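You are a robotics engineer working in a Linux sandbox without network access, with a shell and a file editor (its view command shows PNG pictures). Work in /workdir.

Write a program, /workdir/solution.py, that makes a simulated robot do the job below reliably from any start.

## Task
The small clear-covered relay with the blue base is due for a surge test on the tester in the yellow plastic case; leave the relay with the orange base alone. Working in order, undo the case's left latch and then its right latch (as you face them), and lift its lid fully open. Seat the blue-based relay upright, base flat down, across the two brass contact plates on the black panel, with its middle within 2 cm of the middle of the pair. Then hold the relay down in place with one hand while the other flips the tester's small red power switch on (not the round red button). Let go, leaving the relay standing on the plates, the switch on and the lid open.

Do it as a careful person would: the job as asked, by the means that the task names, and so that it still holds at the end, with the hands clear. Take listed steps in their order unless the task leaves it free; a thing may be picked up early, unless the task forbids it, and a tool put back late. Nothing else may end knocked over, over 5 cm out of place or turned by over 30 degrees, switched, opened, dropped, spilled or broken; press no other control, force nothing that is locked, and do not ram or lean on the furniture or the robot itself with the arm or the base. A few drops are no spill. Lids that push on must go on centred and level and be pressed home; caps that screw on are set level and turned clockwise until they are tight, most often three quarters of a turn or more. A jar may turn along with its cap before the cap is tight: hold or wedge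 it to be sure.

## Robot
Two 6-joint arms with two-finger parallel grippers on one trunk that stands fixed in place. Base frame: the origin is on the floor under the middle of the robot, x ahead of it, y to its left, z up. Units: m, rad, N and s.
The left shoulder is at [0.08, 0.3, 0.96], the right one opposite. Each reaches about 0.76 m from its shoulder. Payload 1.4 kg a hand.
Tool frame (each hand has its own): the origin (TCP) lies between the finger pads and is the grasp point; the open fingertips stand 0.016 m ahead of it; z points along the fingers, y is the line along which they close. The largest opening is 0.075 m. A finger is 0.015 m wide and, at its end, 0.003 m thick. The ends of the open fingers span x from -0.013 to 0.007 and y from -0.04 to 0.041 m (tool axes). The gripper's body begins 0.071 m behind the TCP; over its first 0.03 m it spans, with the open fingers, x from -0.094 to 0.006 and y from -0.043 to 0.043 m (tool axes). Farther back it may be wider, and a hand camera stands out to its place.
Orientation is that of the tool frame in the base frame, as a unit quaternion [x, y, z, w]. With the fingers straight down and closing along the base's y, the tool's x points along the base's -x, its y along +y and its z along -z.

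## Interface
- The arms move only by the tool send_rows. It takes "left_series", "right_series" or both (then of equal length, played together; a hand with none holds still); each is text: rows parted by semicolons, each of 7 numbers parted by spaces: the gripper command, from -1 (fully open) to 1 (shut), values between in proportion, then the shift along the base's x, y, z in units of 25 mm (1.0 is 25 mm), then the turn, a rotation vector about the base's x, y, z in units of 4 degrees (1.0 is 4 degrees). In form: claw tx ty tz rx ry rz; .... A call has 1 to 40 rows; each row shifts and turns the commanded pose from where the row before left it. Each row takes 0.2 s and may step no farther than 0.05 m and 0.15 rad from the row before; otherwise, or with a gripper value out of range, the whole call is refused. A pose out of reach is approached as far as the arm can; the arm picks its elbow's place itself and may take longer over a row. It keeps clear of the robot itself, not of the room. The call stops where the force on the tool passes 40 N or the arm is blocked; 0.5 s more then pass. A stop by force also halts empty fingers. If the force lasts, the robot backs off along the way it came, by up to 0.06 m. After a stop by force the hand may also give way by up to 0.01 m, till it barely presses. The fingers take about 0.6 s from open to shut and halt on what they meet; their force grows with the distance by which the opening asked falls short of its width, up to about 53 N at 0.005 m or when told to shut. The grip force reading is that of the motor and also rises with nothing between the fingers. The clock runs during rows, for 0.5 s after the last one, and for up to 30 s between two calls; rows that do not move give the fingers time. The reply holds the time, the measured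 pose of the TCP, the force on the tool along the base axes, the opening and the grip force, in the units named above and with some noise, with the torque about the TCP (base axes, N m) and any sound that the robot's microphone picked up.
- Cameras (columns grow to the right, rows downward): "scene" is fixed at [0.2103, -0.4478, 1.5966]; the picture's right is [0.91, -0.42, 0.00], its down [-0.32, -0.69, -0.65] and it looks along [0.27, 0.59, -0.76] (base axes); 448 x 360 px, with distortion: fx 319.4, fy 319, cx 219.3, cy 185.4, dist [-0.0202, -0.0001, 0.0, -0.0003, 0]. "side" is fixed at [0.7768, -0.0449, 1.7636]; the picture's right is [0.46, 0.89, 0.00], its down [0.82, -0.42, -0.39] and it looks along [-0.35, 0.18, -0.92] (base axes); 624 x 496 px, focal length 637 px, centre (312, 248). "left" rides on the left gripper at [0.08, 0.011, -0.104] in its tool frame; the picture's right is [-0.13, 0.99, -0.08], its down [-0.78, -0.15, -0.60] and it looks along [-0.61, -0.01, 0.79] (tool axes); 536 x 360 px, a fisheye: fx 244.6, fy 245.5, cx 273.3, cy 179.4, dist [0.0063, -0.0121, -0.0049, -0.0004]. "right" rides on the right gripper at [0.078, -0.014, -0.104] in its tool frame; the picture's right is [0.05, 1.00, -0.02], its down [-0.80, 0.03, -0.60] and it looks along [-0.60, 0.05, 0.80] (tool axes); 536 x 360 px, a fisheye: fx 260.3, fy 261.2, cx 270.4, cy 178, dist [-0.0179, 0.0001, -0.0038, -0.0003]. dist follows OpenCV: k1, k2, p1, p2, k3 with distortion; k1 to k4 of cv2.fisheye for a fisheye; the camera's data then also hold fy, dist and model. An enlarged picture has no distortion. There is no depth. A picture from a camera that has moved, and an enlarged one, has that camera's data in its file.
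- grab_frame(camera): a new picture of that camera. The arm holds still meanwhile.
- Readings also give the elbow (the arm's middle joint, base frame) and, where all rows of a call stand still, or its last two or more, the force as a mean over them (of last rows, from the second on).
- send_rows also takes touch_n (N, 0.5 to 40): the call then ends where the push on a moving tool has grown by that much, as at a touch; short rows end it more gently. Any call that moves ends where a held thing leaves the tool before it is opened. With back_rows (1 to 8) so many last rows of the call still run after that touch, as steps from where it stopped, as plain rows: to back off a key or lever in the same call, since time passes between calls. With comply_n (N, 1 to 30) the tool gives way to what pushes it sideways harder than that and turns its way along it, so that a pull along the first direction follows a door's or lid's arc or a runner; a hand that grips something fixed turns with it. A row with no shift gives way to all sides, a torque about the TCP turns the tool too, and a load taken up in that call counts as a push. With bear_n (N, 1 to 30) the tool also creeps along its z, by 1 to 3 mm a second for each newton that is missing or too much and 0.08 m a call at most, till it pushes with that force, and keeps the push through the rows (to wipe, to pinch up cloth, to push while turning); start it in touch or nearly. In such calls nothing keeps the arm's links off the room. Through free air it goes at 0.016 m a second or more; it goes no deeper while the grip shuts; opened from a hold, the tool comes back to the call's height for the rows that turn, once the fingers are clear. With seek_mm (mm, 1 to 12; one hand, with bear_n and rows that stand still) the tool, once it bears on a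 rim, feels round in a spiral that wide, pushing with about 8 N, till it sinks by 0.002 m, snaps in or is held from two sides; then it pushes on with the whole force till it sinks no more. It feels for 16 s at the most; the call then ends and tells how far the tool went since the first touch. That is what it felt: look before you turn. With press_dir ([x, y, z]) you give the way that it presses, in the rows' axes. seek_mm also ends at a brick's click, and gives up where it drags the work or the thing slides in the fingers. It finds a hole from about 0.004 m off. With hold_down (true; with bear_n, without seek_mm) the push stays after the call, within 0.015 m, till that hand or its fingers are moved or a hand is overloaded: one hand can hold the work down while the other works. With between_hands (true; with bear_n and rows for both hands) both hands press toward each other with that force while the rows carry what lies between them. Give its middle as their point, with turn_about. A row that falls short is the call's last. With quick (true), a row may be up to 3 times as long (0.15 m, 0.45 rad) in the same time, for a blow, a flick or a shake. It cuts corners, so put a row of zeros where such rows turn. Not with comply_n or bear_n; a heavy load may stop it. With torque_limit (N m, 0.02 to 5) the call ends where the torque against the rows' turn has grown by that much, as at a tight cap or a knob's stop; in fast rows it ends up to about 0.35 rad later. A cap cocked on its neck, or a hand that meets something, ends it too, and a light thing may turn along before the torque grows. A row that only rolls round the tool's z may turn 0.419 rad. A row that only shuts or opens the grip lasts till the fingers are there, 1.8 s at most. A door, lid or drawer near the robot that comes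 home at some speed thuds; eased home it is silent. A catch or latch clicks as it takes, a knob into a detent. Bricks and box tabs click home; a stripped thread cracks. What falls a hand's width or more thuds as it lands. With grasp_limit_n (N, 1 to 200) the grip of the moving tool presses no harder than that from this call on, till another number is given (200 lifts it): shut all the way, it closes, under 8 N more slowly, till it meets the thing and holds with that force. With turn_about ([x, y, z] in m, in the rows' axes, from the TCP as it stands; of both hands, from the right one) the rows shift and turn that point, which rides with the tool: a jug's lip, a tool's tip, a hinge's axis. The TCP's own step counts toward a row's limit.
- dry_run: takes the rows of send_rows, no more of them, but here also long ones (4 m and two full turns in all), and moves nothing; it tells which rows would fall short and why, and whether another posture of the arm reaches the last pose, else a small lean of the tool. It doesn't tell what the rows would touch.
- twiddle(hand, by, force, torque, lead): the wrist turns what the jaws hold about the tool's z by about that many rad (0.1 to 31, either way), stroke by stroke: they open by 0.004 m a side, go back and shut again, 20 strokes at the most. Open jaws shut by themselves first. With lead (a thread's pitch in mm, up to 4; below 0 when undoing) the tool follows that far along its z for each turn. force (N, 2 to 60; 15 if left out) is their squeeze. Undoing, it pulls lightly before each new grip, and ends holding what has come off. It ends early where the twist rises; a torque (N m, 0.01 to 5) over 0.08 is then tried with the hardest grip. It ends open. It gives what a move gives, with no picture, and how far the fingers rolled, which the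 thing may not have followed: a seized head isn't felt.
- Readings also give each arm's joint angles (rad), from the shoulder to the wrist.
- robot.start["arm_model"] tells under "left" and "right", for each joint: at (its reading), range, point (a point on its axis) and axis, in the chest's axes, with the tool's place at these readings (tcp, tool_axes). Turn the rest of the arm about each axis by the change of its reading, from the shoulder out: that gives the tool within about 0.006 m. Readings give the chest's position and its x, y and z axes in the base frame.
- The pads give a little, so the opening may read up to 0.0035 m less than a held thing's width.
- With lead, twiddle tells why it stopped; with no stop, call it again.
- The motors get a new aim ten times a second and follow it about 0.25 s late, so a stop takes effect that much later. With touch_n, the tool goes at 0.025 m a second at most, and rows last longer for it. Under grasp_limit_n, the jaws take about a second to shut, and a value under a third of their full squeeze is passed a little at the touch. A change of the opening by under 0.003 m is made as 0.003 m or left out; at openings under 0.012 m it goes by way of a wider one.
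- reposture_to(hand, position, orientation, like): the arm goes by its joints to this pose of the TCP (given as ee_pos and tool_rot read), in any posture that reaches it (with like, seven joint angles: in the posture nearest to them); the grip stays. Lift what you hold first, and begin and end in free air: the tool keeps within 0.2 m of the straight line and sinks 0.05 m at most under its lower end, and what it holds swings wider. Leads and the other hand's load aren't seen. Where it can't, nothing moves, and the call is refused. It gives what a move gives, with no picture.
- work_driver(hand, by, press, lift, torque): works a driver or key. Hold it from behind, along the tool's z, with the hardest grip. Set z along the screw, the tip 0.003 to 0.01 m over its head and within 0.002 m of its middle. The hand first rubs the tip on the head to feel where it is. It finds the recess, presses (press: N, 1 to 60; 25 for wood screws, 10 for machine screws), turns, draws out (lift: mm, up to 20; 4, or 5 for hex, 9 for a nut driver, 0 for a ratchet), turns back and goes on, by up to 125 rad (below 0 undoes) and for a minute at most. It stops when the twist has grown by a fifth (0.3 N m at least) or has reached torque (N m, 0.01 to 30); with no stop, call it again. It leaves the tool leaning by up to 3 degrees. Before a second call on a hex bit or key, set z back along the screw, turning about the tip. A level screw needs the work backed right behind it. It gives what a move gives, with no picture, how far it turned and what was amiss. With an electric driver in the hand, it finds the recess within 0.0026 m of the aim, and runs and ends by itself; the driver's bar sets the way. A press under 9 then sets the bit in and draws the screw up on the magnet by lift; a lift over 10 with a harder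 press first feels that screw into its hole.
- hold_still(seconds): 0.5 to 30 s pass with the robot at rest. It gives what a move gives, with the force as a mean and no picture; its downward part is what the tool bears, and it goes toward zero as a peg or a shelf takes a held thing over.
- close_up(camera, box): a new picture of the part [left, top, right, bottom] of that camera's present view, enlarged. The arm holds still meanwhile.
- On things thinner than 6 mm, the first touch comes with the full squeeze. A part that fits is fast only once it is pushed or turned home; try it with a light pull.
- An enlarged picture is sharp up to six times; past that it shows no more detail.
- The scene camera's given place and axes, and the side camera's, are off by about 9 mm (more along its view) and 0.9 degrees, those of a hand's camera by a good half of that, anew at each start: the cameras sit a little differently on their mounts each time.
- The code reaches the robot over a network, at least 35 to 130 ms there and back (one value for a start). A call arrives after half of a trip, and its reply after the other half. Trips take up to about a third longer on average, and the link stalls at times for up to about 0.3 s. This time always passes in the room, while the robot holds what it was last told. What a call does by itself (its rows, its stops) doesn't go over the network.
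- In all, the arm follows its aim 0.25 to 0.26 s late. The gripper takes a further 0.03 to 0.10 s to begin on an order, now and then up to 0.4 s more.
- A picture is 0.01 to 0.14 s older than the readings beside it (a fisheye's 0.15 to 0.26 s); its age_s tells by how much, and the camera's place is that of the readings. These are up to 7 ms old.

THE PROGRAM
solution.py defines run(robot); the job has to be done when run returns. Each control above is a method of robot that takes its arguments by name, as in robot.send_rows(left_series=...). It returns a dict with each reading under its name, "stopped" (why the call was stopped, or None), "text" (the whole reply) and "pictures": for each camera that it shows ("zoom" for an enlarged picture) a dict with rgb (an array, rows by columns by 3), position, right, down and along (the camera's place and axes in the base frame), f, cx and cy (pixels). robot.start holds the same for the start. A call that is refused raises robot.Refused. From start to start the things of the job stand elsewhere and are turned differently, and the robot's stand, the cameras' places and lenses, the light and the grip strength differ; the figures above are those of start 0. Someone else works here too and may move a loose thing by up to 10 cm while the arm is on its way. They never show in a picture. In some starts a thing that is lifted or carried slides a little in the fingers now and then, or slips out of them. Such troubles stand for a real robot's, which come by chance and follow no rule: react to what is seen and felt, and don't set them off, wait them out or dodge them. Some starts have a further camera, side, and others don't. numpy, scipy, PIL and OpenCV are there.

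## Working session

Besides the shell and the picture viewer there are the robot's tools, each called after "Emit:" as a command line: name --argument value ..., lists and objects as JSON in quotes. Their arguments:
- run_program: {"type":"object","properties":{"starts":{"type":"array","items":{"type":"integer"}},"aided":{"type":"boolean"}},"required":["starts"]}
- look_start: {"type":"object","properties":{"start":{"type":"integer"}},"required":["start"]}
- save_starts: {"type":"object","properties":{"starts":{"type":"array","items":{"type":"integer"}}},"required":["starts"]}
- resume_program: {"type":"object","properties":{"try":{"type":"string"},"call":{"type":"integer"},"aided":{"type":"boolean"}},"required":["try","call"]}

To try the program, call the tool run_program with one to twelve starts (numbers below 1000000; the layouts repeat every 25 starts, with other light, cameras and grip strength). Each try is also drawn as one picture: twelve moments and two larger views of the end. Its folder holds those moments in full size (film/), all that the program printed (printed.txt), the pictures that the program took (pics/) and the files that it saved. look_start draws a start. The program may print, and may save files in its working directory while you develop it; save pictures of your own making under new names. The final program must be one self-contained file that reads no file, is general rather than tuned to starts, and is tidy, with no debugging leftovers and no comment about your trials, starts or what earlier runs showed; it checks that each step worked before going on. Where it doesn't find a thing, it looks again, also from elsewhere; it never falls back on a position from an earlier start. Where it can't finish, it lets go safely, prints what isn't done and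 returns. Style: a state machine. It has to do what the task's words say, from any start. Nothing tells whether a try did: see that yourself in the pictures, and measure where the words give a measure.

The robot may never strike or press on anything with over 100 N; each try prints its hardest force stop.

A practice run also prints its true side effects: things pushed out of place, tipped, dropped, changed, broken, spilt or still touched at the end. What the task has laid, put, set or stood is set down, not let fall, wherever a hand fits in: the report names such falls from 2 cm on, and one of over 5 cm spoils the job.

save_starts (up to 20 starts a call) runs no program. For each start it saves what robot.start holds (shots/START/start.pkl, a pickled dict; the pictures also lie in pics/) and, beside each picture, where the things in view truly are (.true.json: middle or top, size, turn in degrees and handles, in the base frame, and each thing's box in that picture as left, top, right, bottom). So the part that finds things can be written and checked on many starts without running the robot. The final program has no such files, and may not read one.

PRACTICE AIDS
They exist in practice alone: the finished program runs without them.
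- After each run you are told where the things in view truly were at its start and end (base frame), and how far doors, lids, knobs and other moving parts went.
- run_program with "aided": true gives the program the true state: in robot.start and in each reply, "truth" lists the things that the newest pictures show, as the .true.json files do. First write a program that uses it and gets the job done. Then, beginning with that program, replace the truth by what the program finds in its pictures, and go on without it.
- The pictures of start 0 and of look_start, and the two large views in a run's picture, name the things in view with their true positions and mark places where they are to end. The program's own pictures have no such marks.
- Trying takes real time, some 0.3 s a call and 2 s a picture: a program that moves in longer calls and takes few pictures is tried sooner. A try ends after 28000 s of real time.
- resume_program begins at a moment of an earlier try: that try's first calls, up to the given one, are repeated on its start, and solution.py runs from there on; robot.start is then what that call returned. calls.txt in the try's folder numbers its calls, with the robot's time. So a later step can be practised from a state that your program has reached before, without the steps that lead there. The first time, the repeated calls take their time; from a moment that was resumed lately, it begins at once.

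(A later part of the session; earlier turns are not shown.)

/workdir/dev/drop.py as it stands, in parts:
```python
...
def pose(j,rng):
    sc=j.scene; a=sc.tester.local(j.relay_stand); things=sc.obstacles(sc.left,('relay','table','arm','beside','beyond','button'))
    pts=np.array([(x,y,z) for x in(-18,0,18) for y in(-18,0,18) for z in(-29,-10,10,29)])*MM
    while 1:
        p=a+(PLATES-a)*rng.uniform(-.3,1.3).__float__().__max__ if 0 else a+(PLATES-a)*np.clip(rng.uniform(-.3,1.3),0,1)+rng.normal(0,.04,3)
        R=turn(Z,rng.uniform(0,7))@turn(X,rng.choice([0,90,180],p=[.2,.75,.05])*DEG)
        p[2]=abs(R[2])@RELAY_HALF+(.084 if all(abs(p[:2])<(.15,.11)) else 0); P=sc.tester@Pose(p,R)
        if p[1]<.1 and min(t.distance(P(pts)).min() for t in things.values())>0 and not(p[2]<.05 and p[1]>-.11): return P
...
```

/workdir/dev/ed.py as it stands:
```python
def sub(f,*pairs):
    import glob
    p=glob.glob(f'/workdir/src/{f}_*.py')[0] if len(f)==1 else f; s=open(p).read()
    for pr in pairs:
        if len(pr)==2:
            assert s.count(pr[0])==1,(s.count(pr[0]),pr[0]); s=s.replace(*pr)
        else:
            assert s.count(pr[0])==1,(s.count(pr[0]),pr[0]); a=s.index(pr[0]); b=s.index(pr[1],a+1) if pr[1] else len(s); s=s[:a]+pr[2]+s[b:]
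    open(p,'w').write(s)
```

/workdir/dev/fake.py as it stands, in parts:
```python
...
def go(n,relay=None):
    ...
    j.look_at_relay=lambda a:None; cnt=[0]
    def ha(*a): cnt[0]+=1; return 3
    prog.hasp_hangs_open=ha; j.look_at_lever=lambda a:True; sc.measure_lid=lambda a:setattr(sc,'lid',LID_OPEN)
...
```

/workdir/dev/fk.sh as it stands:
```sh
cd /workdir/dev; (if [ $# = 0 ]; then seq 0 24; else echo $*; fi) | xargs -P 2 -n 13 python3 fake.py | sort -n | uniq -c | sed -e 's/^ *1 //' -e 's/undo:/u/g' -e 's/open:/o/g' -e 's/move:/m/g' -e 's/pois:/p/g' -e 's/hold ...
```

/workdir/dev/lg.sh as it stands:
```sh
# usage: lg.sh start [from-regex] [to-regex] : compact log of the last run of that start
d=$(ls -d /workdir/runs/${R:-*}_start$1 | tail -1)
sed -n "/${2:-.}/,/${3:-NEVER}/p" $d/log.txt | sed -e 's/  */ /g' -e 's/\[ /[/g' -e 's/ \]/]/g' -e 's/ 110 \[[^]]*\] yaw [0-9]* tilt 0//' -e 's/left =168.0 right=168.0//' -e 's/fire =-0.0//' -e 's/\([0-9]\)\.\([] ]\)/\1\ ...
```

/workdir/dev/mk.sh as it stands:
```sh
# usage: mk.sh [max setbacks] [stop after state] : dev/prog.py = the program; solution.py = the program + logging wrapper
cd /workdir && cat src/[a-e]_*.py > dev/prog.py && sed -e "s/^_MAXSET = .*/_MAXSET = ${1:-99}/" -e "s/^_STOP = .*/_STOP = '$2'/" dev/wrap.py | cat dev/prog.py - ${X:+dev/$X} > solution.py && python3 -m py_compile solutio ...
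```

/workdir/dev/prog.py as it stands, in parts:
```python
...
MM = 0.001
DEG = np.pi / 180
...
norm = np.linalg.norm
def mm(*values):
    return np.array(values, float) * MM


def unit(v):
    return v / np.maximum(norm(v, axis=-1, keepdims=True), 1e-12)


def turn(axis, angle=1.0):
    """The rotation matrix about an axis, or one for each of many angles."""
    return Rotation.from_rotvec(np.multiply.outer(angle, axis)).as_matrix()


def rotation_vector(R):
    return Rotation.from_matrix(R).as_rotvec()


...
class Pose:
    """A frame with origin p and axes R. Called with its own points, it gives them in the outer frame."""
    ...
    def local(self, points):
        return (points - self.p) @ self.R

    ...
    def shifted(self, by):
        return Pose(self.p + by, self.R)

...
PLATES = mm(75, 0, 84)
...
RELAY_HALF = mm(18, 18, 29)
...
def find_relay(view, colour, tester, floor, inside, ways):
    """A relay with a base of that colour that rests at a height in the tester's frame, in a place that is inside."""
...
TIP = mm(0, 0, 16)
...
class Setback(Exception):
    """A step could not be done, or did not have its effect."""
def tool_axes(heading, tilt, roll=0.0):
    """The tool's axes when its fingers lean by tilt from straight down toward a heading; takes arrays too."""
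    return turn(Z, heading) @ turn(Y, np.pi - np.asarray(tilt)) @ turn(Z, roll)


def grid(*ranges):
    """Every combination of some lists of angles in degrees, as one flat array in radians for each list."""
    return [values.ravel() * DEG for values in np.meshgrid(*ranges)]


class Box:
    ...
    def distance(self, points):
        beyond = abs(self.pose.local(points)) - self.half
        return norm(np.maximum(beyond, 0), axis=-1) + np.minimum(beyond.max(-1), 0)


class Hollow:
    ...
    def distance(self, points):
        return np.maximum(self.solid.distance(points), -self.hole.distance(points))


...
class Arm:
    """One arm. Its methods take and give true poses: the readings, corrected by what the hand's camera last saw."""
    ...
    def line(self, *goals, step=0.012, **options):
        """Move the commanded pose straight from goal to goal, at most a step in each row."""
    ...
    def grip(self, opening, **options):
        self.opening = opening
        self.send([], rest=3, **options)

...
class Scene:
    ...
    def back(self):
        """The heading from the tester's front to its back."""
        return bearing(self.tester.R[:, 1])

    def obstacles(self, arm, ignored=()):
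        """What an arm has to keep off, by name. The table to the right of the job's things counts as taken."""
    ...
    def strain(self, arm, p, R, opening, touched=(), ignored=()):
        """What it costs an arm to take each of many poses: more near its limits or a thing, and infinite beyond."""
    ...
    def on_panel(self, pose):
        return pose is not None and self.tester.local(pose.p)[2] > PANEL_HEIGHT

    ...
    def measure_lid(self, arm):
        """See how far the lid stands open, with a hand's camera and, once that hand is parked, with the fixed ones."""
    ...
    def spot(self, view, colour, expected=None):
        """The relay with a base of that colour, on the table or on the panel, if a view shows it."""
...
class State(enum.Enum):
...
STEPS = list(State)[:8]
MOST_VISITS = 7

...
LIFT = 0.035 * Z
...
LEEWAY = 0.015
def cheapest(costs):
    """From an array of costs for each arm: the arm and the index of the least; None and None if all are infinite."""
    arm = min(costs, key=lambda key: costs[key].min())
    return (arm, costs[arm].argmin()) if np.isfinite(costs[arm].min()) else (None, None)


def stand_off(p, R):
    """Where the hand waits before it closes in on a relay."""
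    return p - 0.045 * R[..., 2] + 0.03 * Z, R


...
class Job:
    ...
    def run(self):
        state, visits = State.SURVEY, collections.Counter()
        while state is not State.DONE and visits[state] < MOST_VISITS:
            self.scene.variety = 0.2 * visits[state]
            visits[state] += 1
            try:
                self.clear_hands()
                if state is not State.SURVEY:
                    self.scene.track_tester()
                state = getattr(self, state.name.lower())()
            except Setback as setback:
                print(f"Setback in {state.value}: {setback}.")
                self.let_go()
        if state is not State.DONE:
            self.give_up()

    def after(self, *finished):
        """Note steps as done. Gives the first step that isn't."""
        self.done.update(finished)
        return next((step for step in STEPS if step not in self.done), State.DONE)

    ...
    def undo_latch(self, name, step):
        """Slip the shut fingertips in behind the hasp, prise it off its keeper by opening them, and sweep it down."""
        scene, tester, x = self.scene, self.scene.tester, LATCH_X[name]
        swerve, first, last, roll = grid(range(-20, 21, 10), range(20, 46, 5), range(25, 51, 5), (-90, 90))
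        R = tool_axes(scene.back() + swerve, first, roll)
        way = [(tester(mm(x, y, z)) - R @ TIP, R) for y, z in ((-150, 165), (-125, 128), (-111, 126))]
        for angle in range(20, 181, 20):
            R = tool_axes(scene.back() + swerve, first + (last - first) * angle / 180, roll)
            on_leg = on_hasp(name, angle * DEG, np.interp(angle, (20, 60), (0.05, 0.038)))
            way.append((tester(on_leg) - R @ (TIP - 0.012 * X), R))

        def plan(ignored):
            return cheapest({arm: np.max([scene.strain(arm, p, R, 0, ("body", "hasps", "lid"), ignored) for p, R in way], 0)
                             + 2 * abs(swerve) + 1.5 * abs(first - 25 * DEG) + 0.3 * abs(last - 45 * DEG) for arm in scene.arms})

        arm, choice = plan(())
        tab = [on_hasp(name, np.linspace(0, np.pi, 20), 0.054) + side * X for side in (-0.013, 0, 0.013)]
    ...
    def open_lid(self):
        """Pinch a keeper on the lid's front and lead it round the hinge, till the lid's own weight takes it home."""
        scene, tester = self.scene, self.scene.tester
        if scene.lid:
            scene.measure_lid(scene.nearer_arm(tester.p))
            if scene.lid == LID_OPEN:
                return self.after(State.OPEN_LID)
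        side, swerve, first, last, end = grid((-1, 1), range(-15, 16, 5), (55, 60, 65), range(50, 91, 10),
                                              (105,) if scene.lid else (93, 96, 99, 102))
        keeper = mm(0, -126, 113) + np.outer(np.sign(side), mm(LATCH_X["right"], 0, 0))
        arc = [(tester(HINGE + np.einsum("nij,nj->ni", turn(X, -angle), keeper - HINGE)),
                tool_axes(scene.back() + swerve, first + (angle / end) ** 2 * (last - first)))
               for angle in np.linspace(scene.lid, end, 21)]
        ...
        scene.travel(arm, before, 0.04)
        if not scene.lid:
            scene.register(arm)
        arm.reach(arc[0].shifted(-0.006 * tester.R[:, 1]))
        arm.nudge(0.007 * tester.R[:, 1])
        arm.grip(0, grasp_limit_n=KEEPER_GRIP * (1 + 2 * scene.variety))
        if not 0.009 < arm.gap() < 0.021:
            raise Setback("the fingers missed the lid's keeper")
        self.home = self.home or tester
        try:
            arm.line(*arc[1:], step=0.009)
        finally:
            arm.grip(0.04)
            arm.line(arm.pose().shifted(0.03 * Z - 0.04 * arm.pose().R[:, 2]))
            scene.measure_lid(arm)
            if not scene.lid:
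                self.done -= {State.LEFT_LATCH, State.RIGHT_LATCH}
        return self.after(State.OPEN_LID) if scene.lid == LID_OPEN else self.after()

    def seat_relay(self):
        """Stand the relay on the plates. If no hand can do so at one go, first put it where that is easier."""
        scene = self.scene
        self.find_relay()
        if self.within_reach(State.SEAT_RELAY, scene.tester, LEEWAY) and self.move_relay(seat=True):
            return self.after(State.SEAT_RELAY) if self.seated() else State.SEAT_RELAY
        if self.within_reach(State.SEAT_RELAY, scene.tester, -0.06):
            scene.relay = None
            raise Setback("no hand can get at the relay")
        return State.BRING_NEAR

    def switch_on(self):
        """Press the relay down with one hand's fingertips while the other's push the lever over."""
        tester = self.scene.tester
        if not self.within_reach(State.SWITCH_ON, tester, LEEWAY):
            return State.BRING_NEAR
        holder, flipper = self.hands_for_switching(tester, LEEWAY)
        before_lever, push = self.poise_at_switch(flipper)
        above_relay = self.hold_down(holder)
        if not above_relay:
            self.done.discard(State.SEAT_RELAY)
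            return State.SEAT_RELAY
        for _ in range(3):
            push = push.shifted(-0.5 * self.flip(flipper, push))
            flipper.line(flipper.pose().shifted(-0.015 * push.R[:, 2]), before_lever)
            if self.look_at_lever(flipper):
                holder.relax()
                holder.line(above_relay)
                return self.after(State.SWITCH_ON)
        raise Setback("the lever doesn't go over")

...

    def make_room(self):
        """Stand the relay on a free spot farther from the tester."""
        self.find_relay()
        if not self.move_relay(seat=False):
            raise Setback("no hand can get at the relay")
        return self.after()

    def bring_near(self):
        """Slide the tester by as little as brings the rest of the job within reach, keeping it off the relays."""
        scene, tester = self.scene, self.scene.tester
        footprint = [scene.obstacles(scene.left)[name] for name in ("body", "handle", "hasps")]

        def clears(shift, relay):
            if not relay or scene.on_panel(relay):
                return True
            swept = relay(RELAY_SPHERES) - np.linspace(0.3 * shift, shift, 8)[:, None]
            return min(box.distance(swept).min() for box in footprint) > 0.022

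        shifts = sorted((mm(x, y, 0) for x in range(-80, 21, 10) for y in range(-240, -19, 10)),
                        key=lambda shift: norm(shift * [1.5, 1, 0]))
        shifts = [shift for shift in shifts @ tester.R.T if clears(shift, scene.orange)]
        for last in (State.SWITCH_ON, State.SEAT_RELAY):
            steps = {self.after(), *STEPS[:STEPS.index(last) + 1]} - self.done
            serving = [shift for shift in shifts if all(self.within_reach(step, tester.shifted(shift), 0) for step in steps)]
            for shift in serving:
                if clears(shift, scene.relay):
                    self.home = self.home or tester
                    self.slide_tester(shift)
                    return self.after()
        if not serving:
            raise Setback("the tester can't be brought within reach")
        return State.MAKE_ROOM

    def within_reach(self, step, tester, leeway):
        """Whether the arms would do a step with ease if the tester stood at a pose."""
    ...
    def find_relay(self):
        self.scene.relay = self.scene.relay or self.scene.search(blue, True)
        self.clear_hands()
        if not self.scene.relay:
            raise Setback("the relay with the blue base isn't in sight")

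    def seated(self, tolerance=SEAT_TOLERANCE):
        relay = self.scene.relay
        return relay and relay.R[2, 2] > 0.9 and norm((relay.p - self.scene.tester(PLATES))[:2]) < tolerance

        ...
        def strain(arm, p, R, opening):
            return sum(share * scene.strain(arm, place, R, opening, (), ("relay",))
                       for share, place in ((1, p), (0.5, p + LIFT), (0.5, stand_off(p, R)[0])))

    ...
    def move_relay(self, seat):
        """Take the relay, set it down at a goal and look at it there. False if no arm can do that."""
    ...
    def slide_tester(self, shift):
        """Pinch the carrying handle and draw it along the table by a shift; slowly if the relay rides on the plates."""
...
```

```bash
cd /workdir/dev; python3 - <<'E'
from ed import sub
sub('e',('''    def relay_goals(self, seat):''','''    def move_relay''','''    def handling(self, arm, opening, held, relay):
        """What it costs an arm to come to a resting relay, hold it and leave; for many grasps or many resting poses."""
        p, R = relay.p + (relay.R @ held.p[..., None])[..., 0], relay.R @ held.R
        return sum(share * self.scene.strain(arm, place, R, opening, (), ("relay",))
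                   for share, place in ((1, p), (0.5, p + LIFT), (0.5, stand_off(p, R)[0])))

    def relay_goals(self, seat):
        """Sets of poses for the relay, each with the cost of going on from there, and the most wanted set first.

        They are: on the plates, upright on the table, and lying so that it can be stood up with the next move.
        """
        scene, home = self.scene, self.home or self.scene.tester
        plates = [scene.tester(PLATES)] * seat
        things = scene.obstacles(scene.left, ("table", "relay", "arm")).values()
        rows = sorted({-0.243, min(home.local(self.relay_stand)[1], -0.243)}, reverse=True)
        spots = [home(x * MM * X + y * Y) for y in rows for x in (110, 80, 40, 150, 0, -40, -80)]
        spots = [spot for spot in spots if min(thing.distance(spot + 0.04 * Z) for thing in things) > 0.05]
        for places in filter(None, (plates, spots)):
            yield resting(places, np.eye(3)), 0
        if scene.relay.R[2, 2] < 0.9 and plates + spots:
            upright, lying = resting(plates + spots, np.eye(3)), resting(spots + plates, turn(X, np.pi / 2))
            grasps = [pinch(R, 12, 4) for R in tool_axes(*grid((270,), range(35, 66, 5), (0, 180)))]
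            yield lying, np.min([self.handling(arm, 0.056, held, lying) + self.handling(arm, 0.056, held, upright).min()
                                 for arm in scene.arms for held in grasps], 0)

    def plan_move(self, seat, poised):
        """The easiest way to put the relay at a goal: an arm, its opening, and its pose here and there; or None."""
        scene, takes = self.scene, []
        for arm, (held, opening, cost) in itertools.product(scene.arms, relay_grasps()):
            p, R = scene.relay(held.p), scene.relay.R @ held.R
            end_on = abs(unit(scene.relay.local(stand_off(p, R)[0] + R @ arm.mount.p))[:, 2]) > 0.9
            change = np.minimum(norm(rotation_vector(R @ arm.pose().R.T), axis=1) / 0.2, 1) if arm is poised else 2
            costs = cost + self.handling(arm, opening, held, scene.relay) + 0.7 * end_on + 0.5 * change
            takes += [(costs[i], arm, opening, Pose(held.p[i], held.R[i])) for i in np.flatnonzero(np.isfinite(costs))]
        for goals, onward in self.relay_goals(seat):
            plan, least = None, np.inf
            for cost, arm, opening, held in sorted(takes, key=lambda take: take[0]):
                if cost + np.min(onward) >= least:
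                    break
                costs = cost + self.handling(arm, opening, held, goals) + onward + np.linspace(0, 0.3, len(goals.p))
                if costs.min() < least:
                    goal = Pose(goals.p[costs.argmin()], goals.R[costs.argmin()])
                    plan, least = (arm, opening, scene.relay @ held, goal @ held), costs.min()
            if plan:
                return plan
        return None

'''),
('''def relay_grasps():''','''class Job:''','''def pinch(R, height, short):
    """The tool's pose, or many, in the frame of a relay that it takes so many mm above and short of its middle."""
    return Pose(mm(0, 0, height) - short * MM * R[..., 2], R)


def relay_grasps():
    """Sets of ways to take the relay, each with the opening that it needs and with its cost."""
    across = tool_axes(*grid((0, 90, 180, 270), range(0, 181, 5), (0, 180)))
    endwise = tool_axes(*grid(range(0, 360, 10), (90,), (-90, 90)))
    for R, height, opening, cost in ((across, 12, 56, 0), (across, 12, 46, 1.5), (across, -10, 46, 2), (endwise, 0, 72, 2)):
        yield pinch(R, height, 4), opening * MM, cost
        yield pinch(R, height, 13), opening * MM, cost + 1


def resting(places, axes):
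    """The poses of a relay that rests on any of some places with its axes so, turned any way about the vertical."""
    R = turn(Z, np.arange(0, 360, 10) * DEG) @ axes
    return Pose(np.repeat(places, len(R), 0) + abs(axes[2]) @ RELAY_HALF * Z, np.tile(R, (len(places), 1, 1)))


'''))
E
sh mk.sh 3; export OMP_NUM_THREADS=1; (timeout 550 python3 drop.py $(seq 0 12) > /tmp/d1 2>&1 & timeout 550 python3 drop.py $(seq 13 24) > /tmp/d2 2>&1; wait); cat /tmp/d1 /tmp/d2
```

```text
0 nn nn FAIL(212,-149,179:bbbbxx) enn nn FAIL(179,-117,up:bbbxxx) FAIL(242,-147,162:bbbbxx) FAIL(254,-193,dn:bbbbxx) 10s
1 bbbn FAIL(-120,-175,dn:mmmmmm) FAIL(-1,-7,dn:bbbxxx) bbben bbmn bbben bbbn bbben 15s
2 nnn n FAIL(-18,-166,168:mmmmmm) nnn nn n n nn 14s
3 n nn nn en en n n nn 13s
4 nn n nn n nn n FAIL(146,-286,dn:xxxxxx) wn 55s
5 nn wn enn nnn FAIL(190,-188,dn:bbbbbx) nn nn nn 17s
6 n n nn en n nn nn nn 10s
7 nn n n nn nn en nn nn 9s
8 nn nn nn nn nn wnn n n 15s
9 enn n FAIL(129,-190,37:bbbxxx) FAIL(99,-199,dn:bbbxxx) bn n nn n 12s
10 n FAIL(172,-194,dn:bbbxxx) nn en FAIL(224,-111,-165:bbbxxx) FAIL(77,-50,dn:bbbxxx) nn n 13s
11 nn en n n n n n n 4s
12 FAIL(146,-196,50:bbbbxx) nn nnn wnn nnn enn nnn enn 31s
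13 enn n n nn enn bn n nn 8s
14 nn n n n en en n nn 7s
15 FAIL(96,38,10:bbbbxx) n nn nn enn nn n nn 19s
16 n n nn n bn nn n n 6s
17 en en wn nn nn enn nn nn 22s
18 bbbbnn n bbbbn FAIL(123,-196,-4:bbmmmm) FAIL(112,-172,46:mmmmmm) nnn nn n 13s
19 bnn n nn nn nn nn enn nn 12s
20 n n n n n nn n n 4s
21 n n nn n n n nn n 4s
22 FAIL(-13,-205,dn:mmmmmm) n nn nn enn FAIL(52,7,dn:bbbxxx) nn n 32s
23 nn nnn nn nn enn n nn nn 10s
24 nnn wn wnn n FAIL(12,-156,-174:mmmmmm) nn nn n 23s
```

```bash
cd /workdir/dev; cat lat.py; python3 lat.py 028 029 | cut -c1-170
```

```text
import glob,re,sys
import numpy as np
bs=sys.argv[1:]
def nums(s): return np.array([float(x) for x in re.findall(r'-?\d+\.?\d*',s)])
for d in sorted(glob.glob('/workdir/runs/*_start*')):
    if d.split('/')[-1][:3] not in bs: continue
    L=[re.sub(r'\s+',' ',l) for l in open(d+'/log.txt')]
    last=None
    for i,l in enumerate(L):
        if 'undo_latch/grip' in l and 'gap 0' not in l:
            tip=lambda l: nums(re.search(r'tip \[(.*?)\]',l)[1]).round().astype(int).tolist()
            o=re.search(r'\] (h\S+ t\S+ y\S+)',L[i-1])[1]
            F=nums(re.search(r'F \[(.*?)\]',L[i-1])[1]).round().astype(int).tolist()
            nxt=next((m for m in L[i:] if 'TRUE' in m),None)
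            c0,c1=(nums(re.search(r'TRUE case (.*?) left',m)[1]) for m in(last,nxt))
            sw=next((m for m in L[i+1:i+6] if '_latch/undo_latch' in m),L[i])
            print(d.split('/')[-1].replace('_start',':'),l.split()[0],l.split()[1],o,tip(L[i-1]),'F',F[1:],'->',tip(l)[1:],re.search(r'gap \S+ ?\S*',l)[0],'end',tip(sw),re.search(r'left =\S+ right=\S+',nxt)[0].replace('left =','').replace('right=',''),'mv',(c1-c0).round()[[0,1,3]].astype(int).tolist(), (re.search(r'hasp \d+',nxt) or [''])[0])
        if 'TRUE' in l: last=l
028:1 [25] r h1 t29 y0 [-101, -114, 111] F [-4, 9] -> [-122, 110] gap 20.0 stopped end [-101, -122, 110] 38.1 0.0 mv [1, 0, 0] 
028:1 [37] r h2 t23 y0 [-102, -114, 110] F [0, 11] -> [-122, 110] gap 19.0 stopped end [-101, -122, 110] 38.2 0.0 mv [1, 0, 0] 
028:1 [51] r h3 t24 y1 [-104, -113, 110] F [2, 9] -> [-121, 110] gap 19.0 stopped end [-102, -121, 110] 38.3 0.0 mv [1, 0, 0] 
028:1 [63] r h2 t24 y0 [-102, -114, 111] F [-7, 10] -> [-124, 106] gap 19.0  end [-104, -125, 110] 168.0 0.0 mv [1, 0, 0] hasp 1
028:1 [78] r h-1 t45 y180 [102, -114, 111] F [-1, 12] -> [-124, 98] gap 24.3  end [104, -130, 104] 168.0 168.0 mv [2, 2, 0] hasp 1
028:11 [24] r h1 t24 y0 [-99, -112, 112] F [1, 9] -> [-123, 108] gap 18.9  end [-100, -128, 110] 168.0 0.0 mv [1, -1, 0] hasp 1
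028:11 [38] r h-2 t23 y180 [101, -114, 111] F [2, 8] -> [-124, 107] gap 18.9  end [104, -129, 109] 168.0 168.0 mv [2, 0, 0] hasp 1
028:18 [26] r h-0 t45 y0 [-101, -112, 117] F [-8, 11] -> [-119, 105] gap 24.2  end [-105, -126, 109] 168.0 0.0 mv [4, 2, -1] hasp 1
028:18 [42] r h0 t44 y-180 [102, -114, 115] F [-1, 13] -> [-123, 103] gap 24.2  end [107, -128, 108] 168.0 168.0 mv [3, 2, 1] hasp 1
028:19 [27] l h-11 t24 y170 [-98, -112, 114] F [-2, 11] -> [-121, 107] gap 19.0  end [-98, -126, 109] 168.0 0.0 mv [2, 1, 0] hasp 1
028:19 [41] r h-0 t44 y-180 [99, -114, 117] F [-10, 11] -> [-119, 110] gap 24.1 stopped end [102, -119, 110] 168.0 59.1 mv [4, 2, 1] 
028:19 [53] r h-1 t44 y180 [101, -114, 113] F [-2, 10] -> [-123, 105] gap 24.4  end [104, -130, 108] 168.0 168.0 mv [3, 2, 0] hasp 1
028:20 [25] r h0 t24 y0 [-100, -113, 112] F [-1, 10] -> [-122, 108] gap 19.0  end [-102, -127, 109] 168.0 0.0 mv [1, -1, 0] hasp 1
028:20 [39] r h-3 t24 y179 [101, -115, 112] F [1, 8] -> [-125, 109] gap 19.0 stopped end [100, -125, 109] 168.0 37.4 mv [1, 0, 0] 
028:20 [51] r h-3 t24 y180 [103, -116, 111] F [0, 10] -> [-123, 107] gap 19.0  end [103, -131, 108] 168.0 168.0 mv [2, -1, 0] hasp 1
028:4 [25] r h1 t23 y0 [-100, -114, 110] F [-1, 8] -> [-125, 105] gap 19.1  end [-100, -130, 108] 168.0 0.0 mv [1, 0, 0] hasp 1
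028:4 [39] r h-2 t24 y180 [101, -114, 112] F [-5, 9] -> [-123, 110] gap 19.1 stopped end [100, -123, 110] 168.0 35.4 mv [1, 0, 0] 
028:4 [52] r h-3 t23 y180 [102, -115, 111] F [1, 10] -> [-124, 107] gap 19.1  end [102, -130, 108] 168.0 168.0 mv [1, 0, 0] hasp 1
029:107 [24] r h1 t24 y0 [-99, -113, 112] F [0, 9] -> [-117, 114] gap 9.4  end [-87, -141, 112] 168.0 0.0 mv [1, -1, 0] hasp 1
029:107 [39] r h-3 t24 y180 [103, -113, 112] F [0, 8] -> [-117, 114] gap 8.8  end [88, -140, 113] 168.0 168.0 mv [0, 1, 0] hasp 1
029:113 [25] r h0 t31 y0 [-103, -126, 114] F [-4, 12] -> [-130, 115] gap 9.8  end [-88, -143, 106] 168.0 0.0 mv [-10, -8, -4] hasp 1
029:113 [40] r h-2 t24 y-180 [100, -114, 111] F [-7, 8] -> [-118, 113] gap 8.8  end [90, -144, 109] 168.0 168.0 mv [0, 0, 0] hasp 1
029:114 [24] r h2 t24 y0 [-102, -116, 112] F [1, 10] -> [-121, 115] gap 9.4  end [-85, -140, 108] 168.0 0.0 mv [0, 0, 0] hasp 1
029:114 [39] r h-1 t24 y180 [102, -116, 117] F [-4, 10] -> [-120, 119] gap 8.5  end [89, -141, 112] 168.0 168.0 mv [1, 0, 0] hasp 1
029:115 [25] l h-8 t24 y-10 [-100, -114, 113] F [1, 9] -> [-119, 112] gap 10.6  end [-87, -144, 111] 168.0 0.0 mv [1, 0, 0] hasp 1
029:115 [41] r h0 t24 y-180 [101, -114, 111] F [-3, 8] -> [-118, 113] gap 9.0  end [88, -142, 106] 168.0 168.0 mv [1, 0, 0] hasp 1
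029:116 [29] l h-21 t24 y-21 [-98, -115, 120] F [-2, 14] -> [-118, 122] gap 9.0  end [-90, -135, 122] 0.0 0.0 mv [1, 0, 0] hasp 0
029:116 [51] l h-20 t25 y-20 [-98, -114, 121] F [-2, 14] -> [-118, 123] gap 9.6  end [-90, -136, 124] 0.0 0.0 mv [1, -1, 0] hasp 0
029:116 [72] l h-19 t25 y-20 [-98, -115, 120] F [-2, 13] -> [-118, 122] gap 9.2  end [-89, -136, 122] 0.0 0.0 mv [1, 0, 0] hasp 0
029:116 [90] l h-22 t24 y160 [-99, -115, 116] F [-3, 10] -> [-120, 113] gap 10.4  end [-112, -135, 111] 168.0 0.0 mv [1, 0, 0] hasp 1
029:116 [105] r h-1 t24 y180 [100, -113, 112] F [-6, 9] -> [-118, 114] gap 8.6  end [88, -141, 107] 168.0 168.0 mv [1, 0, 0] hasp 1
029:117 [25] r h2 t24 y0 [-102, -114, 110] F [0, 9] -> [-118, 112] gap 9.2  end [-87, -140, 110] 168.0 0.0 mv [1, 0, 0] hasp 1
029:117 [41] r h-1 t24 y180 [101, -113, 111] F [3, 10] -> [-117, 112] gap 9.1  end [88, -143, 108] 168.0 168.0 mv [0, 0, 0] hasp 1
029:123 [26] r h-0 t34 y-0 [-99, -113, 111] F [1, 12] -> [-118, 112] gap 10.9  end [-88, -142, 106] 168.0 0.0 mv [0, 1, 0] hasp 1
029:123 [44] r h-1 t44 y180 [102, -114, 110] F [1, 11] -> [-117, 114] gap 9.9  end [87, -142, 105] 168.0 168.0 mv [2, 1, 0] hasp 1
029:124 [25] r h1 t45 y1 [-101, -112, 114] F [-6, 9] -> [-115, 118] gap 9.8  end [-87, -143, 107] 168.0 0.0 mv [2, 1, 0] hasp 1
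029:124 [40] r h-1 t34 y180 [102, -114, 111] F [2, 11] -> [-119, 114] gap 10.1  end [89, -142, 107] 168.0 168.0 mv [0, 0, 0] hasp 1
```

```bash
cd /workdir/dev; R=029 sh lg.sh 113 'SURVEY ->' 'LEFT_LATCH ->' | grep -v genexpr | cut -c1-150; R=029 sh lg.sh 107 'SURVEY ->' 'undo_latch.grip' | grep -v genexpr | cut -c1-150
```

```text
[17] == SURVEY -> LEFT_LATCH cpu 13 t 28 TRUE case [654.1 24.2 741] -63.3 left =0.0 right=0.0 lid=-0.0 24 [194.8 -291.8 28] yaw 64 tilt 0
[18] fit track_tester side 0.86 moved [0 -0 0] [0 0 0]
[19] r travel/travel 15 tip [-95 -153 167.4] h-0 t35 y-0 F [4.2 -9.6 -0.6] gap 0.0 
[20] fit register right 0.87 moved [4.7 10.9 9.3] [2.2 -2.1 0.4]
[20] corr r [1.6 -3 -2.8] offset [-3.5 -0.9 -8.3] skew [-0.2 1.9 2.2]
[20] hasp 0 TRUE case [654.1 24.2 741] -63.3 left =0.0 right=0.0 lid=-0.0 24 [194.8 -291.8 28] yaw 64 tilt 0
[21] r undo_latch/reach 4 tip [-98.5 -129 130.9] h-0 t34 y-0 F [2.5 -6.8 0.7] gap 0.0 
[22] r reach/settle 1 tip [-99.5 -124.4 129.4] h0 t35 y0 F [1.4 -6.3 0.3] gap 0.0 
[23] r undo_latch/nudge 7 tip [-100.2 -111.5 125] h-1 t33 y-0 F [2.5 -12.5 0.7] gap 0.0 
[24] r left_latch/undo_latch 21 tip [-103 -126 113.9] h0 t31 y0 F [-1.4 -4.3 12.1] gap 0.0 
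[25] r undo_latch/grip 3 tip [-103.6 -130.3 115.4] h0 t31 y-0 F [-1.5 -5.2 14.4] gap 9.8 
[26] r undo_latch/relax 6 tip [-103.6 -129.8 119.1] h-0 t31 y-0 F [-1.4 -0.3 1.3] gap 10.2 
[27] r undo_latch/nudge 4 tip [-102.7 -145.7 110.2] h-1 t31 y-0 F [-2.8 7.9 -0.1] gap 21.3 
[28] r left_latch/undo_latch 2 tip [-88.5 -142.7 105.9] h0 t35 y0 F [-2.5 5.4 -0.6] gap 0.0 
[29] r left_latch/undo_latch 16 tip [-87.8 -140.9 25.6] h-1 t42 y-0 F [0.7 -10.1 6.2] gap 0.0 
[30] r left_latch/undo_latch 15 tip [-96.7 -162.1 156.8] h-1 t34 y0 F [2.3 -4.7 -2] gap 0.0 
[31] fit register right 0.83 moved [-10.6 -7.2 3.9] [0.3 0.6 -3.6]
[31] corr r [8.1 -3.8 -5.8] offset [4.6 -4.7 -14.2] skew [0.2 0.4 -1.1]
[31] hasp 1 TRUE case [644.1 16.6 741] -66.9 left =168.0 right=0.0 lid=-0.0 24 [209.6 -266.9 28] yaw 68 tilt 0
[31] == LEFT_LATCH -> RIGHT_LATCH cpu 17 t 57 TRUE case [644.1 16.6 741] -66.9 left =168.0 right=0.0 lid=-0.0 24 [209.6 -266.9 28] yaw 68 tilt 0
[16] == SURVEY -> LEFT_LATCH cpu 11 t 29 TRUE case [580.7 -453.6 757] -112.6 left =0.0 right=0.0 lid=-0.0 24 [215.7 -215.3 28] yaw 57 tilt 0
[17] fit track_tester side 0.79 moved [0 -0 0] [0 0 -0]
[18] r travel/travel 15 tip [-98.5 -149.9 169.9] h1 t25 y-0 F [0.7 -0 1.6] gap 0.0 
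[19] fit register right 0.84 moved [-4.9 0.8 -8.5] [1.4 1 0.9]
[19] corr r [4 5.4 2.9] offset [-5 0.9 -3.5] skew [2 -0.3 -3.7]
[19] hasp 0 TRUE case [580.7 -453.6 757] -112.6 left =0.0 right=0.0 lid=-0.0 24 [215.7 -215.3 28] yaw 57 tilt 0
[20] r undo_latch/reach 4 tip [-100.2 -124.2 133.6] h0 t26 y-0 F [0.7 -3.5 -0.5] gap 0.0 
[21] r reach/settle 1 tip [-99.4 -124.6 128.2] h0 t25 y0 F [0.9 -3.6 0.5] gap 0.0 
[22] r undo_latch/nudge 7 tip [-97.8 -111.8 122] h-2 t23 y0 F [1.8 -7.4 0.8] gap 0.0 
[23] r left_latch/undo_latch 11 tip [-99.1 -113 111.8] h1 t24 y0 F [-1 0.5 9.1] gap 0.0 
[24] r undo_latch/grip 3 tip [-99 -117.2 113.9] h1 t23 y-0 F [0.1 -4.8 8.6] gap 9.4 
```

```bash
cd /workdir/dev; python3 - <<'E'
from ed import sub
sub('e',('''        way = [(tester(mm(x, y, z)) - R @ TIP, R) for y, z in ((-150, 165), (-125, 128), (-111, 126))]
''','''        way = [(tester(mm(x, y, z)) - R @ TIP, R) for y, z in ((-150, 165), (-125, 128), (-111, 126))]
        heel_to_lid = np.maximum(-R[:, :, 0] @ tester.R[:, 1], 0)
        cost = 2 * abs(swerve) + 6 * heel_to_lid + 1.5 * abs(first - 25 * DEG) + 0.3 * abs(last - 45 * DEG)
'''),
('''            return cheapest({arm: np.max([scene.strain(arm, p, R, 0, ("body", "hasps", "lid"), ignored) for p, R in way], 0)
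                             + 2 * abs(swerve) + 1.5 * abs(first - 25 * DEG) + 0.3 * abs(last - 45 * DEG) for arm in scene.arms})''',
'''            touched = ("body", "hasps", "lid")
            return cheapest({arm: cost + np.max([scene.strain(arm, p, R, 0, touched, ignored) for p, R in way], 0)
                             for arm in scene.arms})'''),
('''        finally:
            arm.grip(0.04)''','''        return self.after(State.OPEN_LID) if''','''        except Setback as setback:
            print(f"The lid's swing ended early: {setback}.")
        arm.grip(0.04)
        arm.line(arm.pose().shifted(0.03 * Z - 0.04 * arm.pose().R[:, 2]))
        scene.measure_lid(arm)
        if not scene.lid:
            self.done -= {State.LEFT_LATCH, State.RIGHT_LATCH}
'''),
('''        if self.within_reach(State.SEAT_RELAY, scene.tester, LEEWAY) and self.move_relay(seat=True):''','''    def switch_on''',
'''        if not self.within_reach(State.SEAT_RELAY, scene.tester, LEEWAY):
            return State.BRING_NEAR
        if self.move_relay(seat=True):
            return self.after(State.SEAT_RELAY) if self.seated() else State.SEAT_RELAY
        if scene.on_panel(scene.relay) and not self.within_reach(State.SEAT_RELAY, scene.tester, -0.08):
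            return State.BRING_NEAR
        return State.MAKE_ROOM

'''),
('''    def make_room(self):''','''    def bring_near''','''    def make_room(self):
        """Stand the relay on a free spot. If it is too close before the tester for that, first push the tester back."""
        scene = self.scene
        self.find_relay()
        if self.move_relay(seat=False):
            return self.after()
        if scene.on_panel(scene.relay) or scene.tester.local(scene.relay.p)[1] < -0.21:
            scene.relay = None
            raise Setback("no hand can get at the relay")
        self.slide_tester(scene.tester.R @ mm(-15, 45, 0))
        return State.MAKE_ROOM

'''),
('''range(-240, -19, 10)''','''range(-240, -29, 10)'''),
('''                    self.home = self.home or tester
                    self.slide_tester(shift)''','''                    self.slide_tester(shift)'''),
('''        scene, tester = self.scene, self.scene.tester
        swerve, tilt, roll = grid(range(-10, 11, 5), range(25, 71, 5), (-90, 90))''','''        scene, tester = self.scene, self.scene.tester
        self.home = self.home or tester
        swerve, tilt, roll = grid(range(-10, 11, 5), range(25, 71, 5), (-90, 90))'''),
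('MOST_VISITS = 7','MOST_VISITS = 9'))
E
sh mk.sh 3; grep -n "scene.lid = \|self.lid = " prog.py; sed -i 's/def ha(\*a): cnt\[0\]+=1; return 3/def ha(*a): cnt[0]+=1; return cnt[0]%2==0/' fake.py; OMP_NUM_THREADS=1 sh fk.sh
```

```text
798:        self.lid = 0.0
954:        self.lid = LID_OPEN if angle > LID_OPEN - 4.5 * DEG else angle
0 uL-10/25 uR0/40 oL0/60(e0.87) [0 -50] sL0/40 mR-0/50 mR-30/50 mL-30/50 mL-40/50 pL0/50 hR13/65 [0 50] sL0/40 3s 115
1 uR0/25 uR0/40 oL-15/60 [0 -70] sR0/40 mR20/50 mR-17/50 pL-5/50 hR3/55 [0 70] sR0/40 3s 107
2 uR0/30 uR0/40 oL-5/60 [-10 -70] sR0/40 mR27/50 mR-8/50 pL0/50 hR8/55 [10 70] sR0/40 3s 107
3 uR0/25 uR0/25 oR0/55 mR-260/40 mR-10/40 [-20 -110] sR0/30 pL-20/50 hR6/20 [20 110] sR0/30 2s 111
4 uR0/25 uR0/25 oR0/55 mR-76/45 mR-8/45 [-40 -80] sR0/35 pL-20/50 hR9/20 [40 80] sR0/35 2s 109
5 uL-10/25 uR0/40(e0.98) oL0/60(e0.97) [-20 -60] sR0/40 mR-23/55 mR-1/55(e0.67) pL0/50 hR-0/60(e0.93) [19 57] sR0/40 3s 105
6 uL-10/25 uL-20/40(e0.93) oL0/60 mL-53/45 mL-94/45 [-60 -190] sL0/40 pR-25/50 hL-87/25 [60 190] sL0/25 2s 119
7 uR0/25 uR0/25 oR0/55 mR-33/40 mR23/40 [-50 -120] sR0/25 pL-20/50 hR5/20 [50 120] sR0/25 3s 113
8 uR0/45 uR0/30 oL0/60 mL-35/50 mL-65/50(e0.99) pL0/50 hR-4/60 2s 83
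9 uR0/25 uR0/25 oL-15/60 mR-18/50 mR-7/50(e0.95) pL0/50 hR7/55 3s 83
10 uR0/25 mR9/35 mR-100/35 uR0/30 oL-10/60 [-20 -40] sR0/40 mR-10/50 mR-10/50(e1.00) pL0/50 hR3/55 [18 36] sR0/40 3s 113
11 uR0/25 uR0/25 oR0/55 mR-9/35 mR10/35 [-40 -80] sR0/25 pL-25/50 hR-6/20 [40 80] sR-10/25 2s 109
12 uR0/35 uR0/40 oL0/60 mL-47/50 mL-63/50(e0.92) pL0/50 hR-1/65(e0.76) 2s 83
13 uR0/30 uR0/30 oL-10/60 [0 -50] sR0/40 mR-26/50 mR-7/50 pL0/50 hR-5/50 [0 50] sR0/40 3s 105
14 uR0/25 uR0/25 oR0/55 mR-81/50 mR-2/50 [-30 -90] sR0/40 pL-10/50 hR17/20 [30 90] sR0/40 2s 109
15 uL-20/25 uR0/25 oL0/60(e0.94) mR-242/50 mR11/50(e0.99) pL0/50 hR15/50 3s 83
16 uL-10/25 uR0/25 oL0/60(e0.95) [10 -30] sR0/40 mR-18/50 mR15/50 pL0/50 hR10/55 [-10  30] sR0/40 3s 103
17 uR0/25 uR0/25 [0 -30] sR0/40 oR0/55 mR-20/45 mR-17/45 pL-15/45 hR-8/45 [0 30] sR0/40 3s 103
18 uR-0/40 uR-0/40(e0.77) oL-10/60 [-50 -70] sR-0/40 mR53/55 mR-7/55(e0.95) pL0/50 hR4/60 [50 70] sR-0/40 2s 109
19 uR0/45(e0.94) uR0/45 oL-5/60(e0.93) [-30 -80] sR0/40 mL-113/50 mL-50/50 pL0/50 hR-0/60 [28 75] sR0/40 3s 107
20 uR0/25 uR0/25 oR0/55 mR85/30 mR21/30 [-20 -80] sR0/25 pL-20/50 hR4/25 [19 78] sR0/25 2s 107
21 uR0/25 uR0/25 oR0/55 mR-65/40 mR-53/40 [-70 -150] sR-5/25 pL-25/50 hR-7/20 [68 145] sR-10/25 2s 115
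22 uL-10/25 uR0/25 oL0/60 mL-30/45 mL-51/45 pL0/50 hR10/55 3s 83
23 uR0/35 uR0/45 oL0/60 mL-121/50 mL-66/50(e0.97) pL0/50 hR7/75(e0.47) 3s 83
24 uR0/45 uR0/30(e0.90) oL0/60 [-10 -30] sR0/25 mL-33/50 mL-65/50 pL0/50 hR5/60 [10 30] sR0/40 2s 103
```

```bash
cd /workdir/dev; cat > x_drop.py <<'E'

_send = Arm.send; _D = []
def _dropping(arm, poses, **k):
    if len(arm.load) and not _D and 'travel' in [f.name for f in traceback.extract_stack()]:
        _D.append(1); share = (arm.pose().p[0] * 1e4) % 1
        _send(arm, poses[:max(1, int(len(poses) * (0.15 + 0.7 * share)))]); arm.grip(0.06); arm.grip(0)
        raise Setback('practice drop')
    _send(arm, poses, **k)
Arm.send = _dropping
E
X=x_drop.py sh mk.sh 6 SEAT_RELAY; cat sm.py
```

```text
import glob,re,sys
runs=sorted(glob.glob('/workdir/runs/*_start*')); b=sys.argv[1] if sys.argv[1:] else runs[-1].split('/')[-1][:3]
for d in runs:
    if d.split('/')[-1][:3]!=b: continue
    L=open(d+'/log.txt').read().split('\n'); seq=''; low={}; notes=[]
    for i,l in enumerate(L):
        l=re.sub(r'\s+',' ',l).replace('[ ','['); n=l.split(' ')[0]
        m=re.search(r'== (\w+) -> (\w+)',l)
        if m: seq+=' '+''.join(w[0] for w in m[1].split('_'))+n[1:-1]
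        if '!!' in l: seq+=' !'+n[1:-1]; notes.append(l.split('TRUE')[0][:130])
        if 'MOVED' in l: notes.append(l+' @'+re.sub(r'\s+',' ',L[i+1]).split(' tip')[0][:40])
        m=re.search(r'fit (register|track_tester|calibrate|look_at_relay) \w+ ([\d.]+)',l)
        if m and float(m[2])<low.get(m[1][:3],(9,))[0]: low[m[1][:3]]=(float(m[2]),n)
    t='\n'.join(L)
    rel=[re.sub(r'\s+',' ',x).split()[-1] for x in re.findall(r'move_relay/grip 3 tip \[(.*?)\].*gap 5',t)]
    print(d.split('_')[-1],seq,'|',' '.join(f'{k}{v[0]}{v[1]}' for k,v in low.items()),'| flips',t.count('switch_on/flip'),'rel z',*rel)
    for x in notes[:8]: print('     ',x)
```

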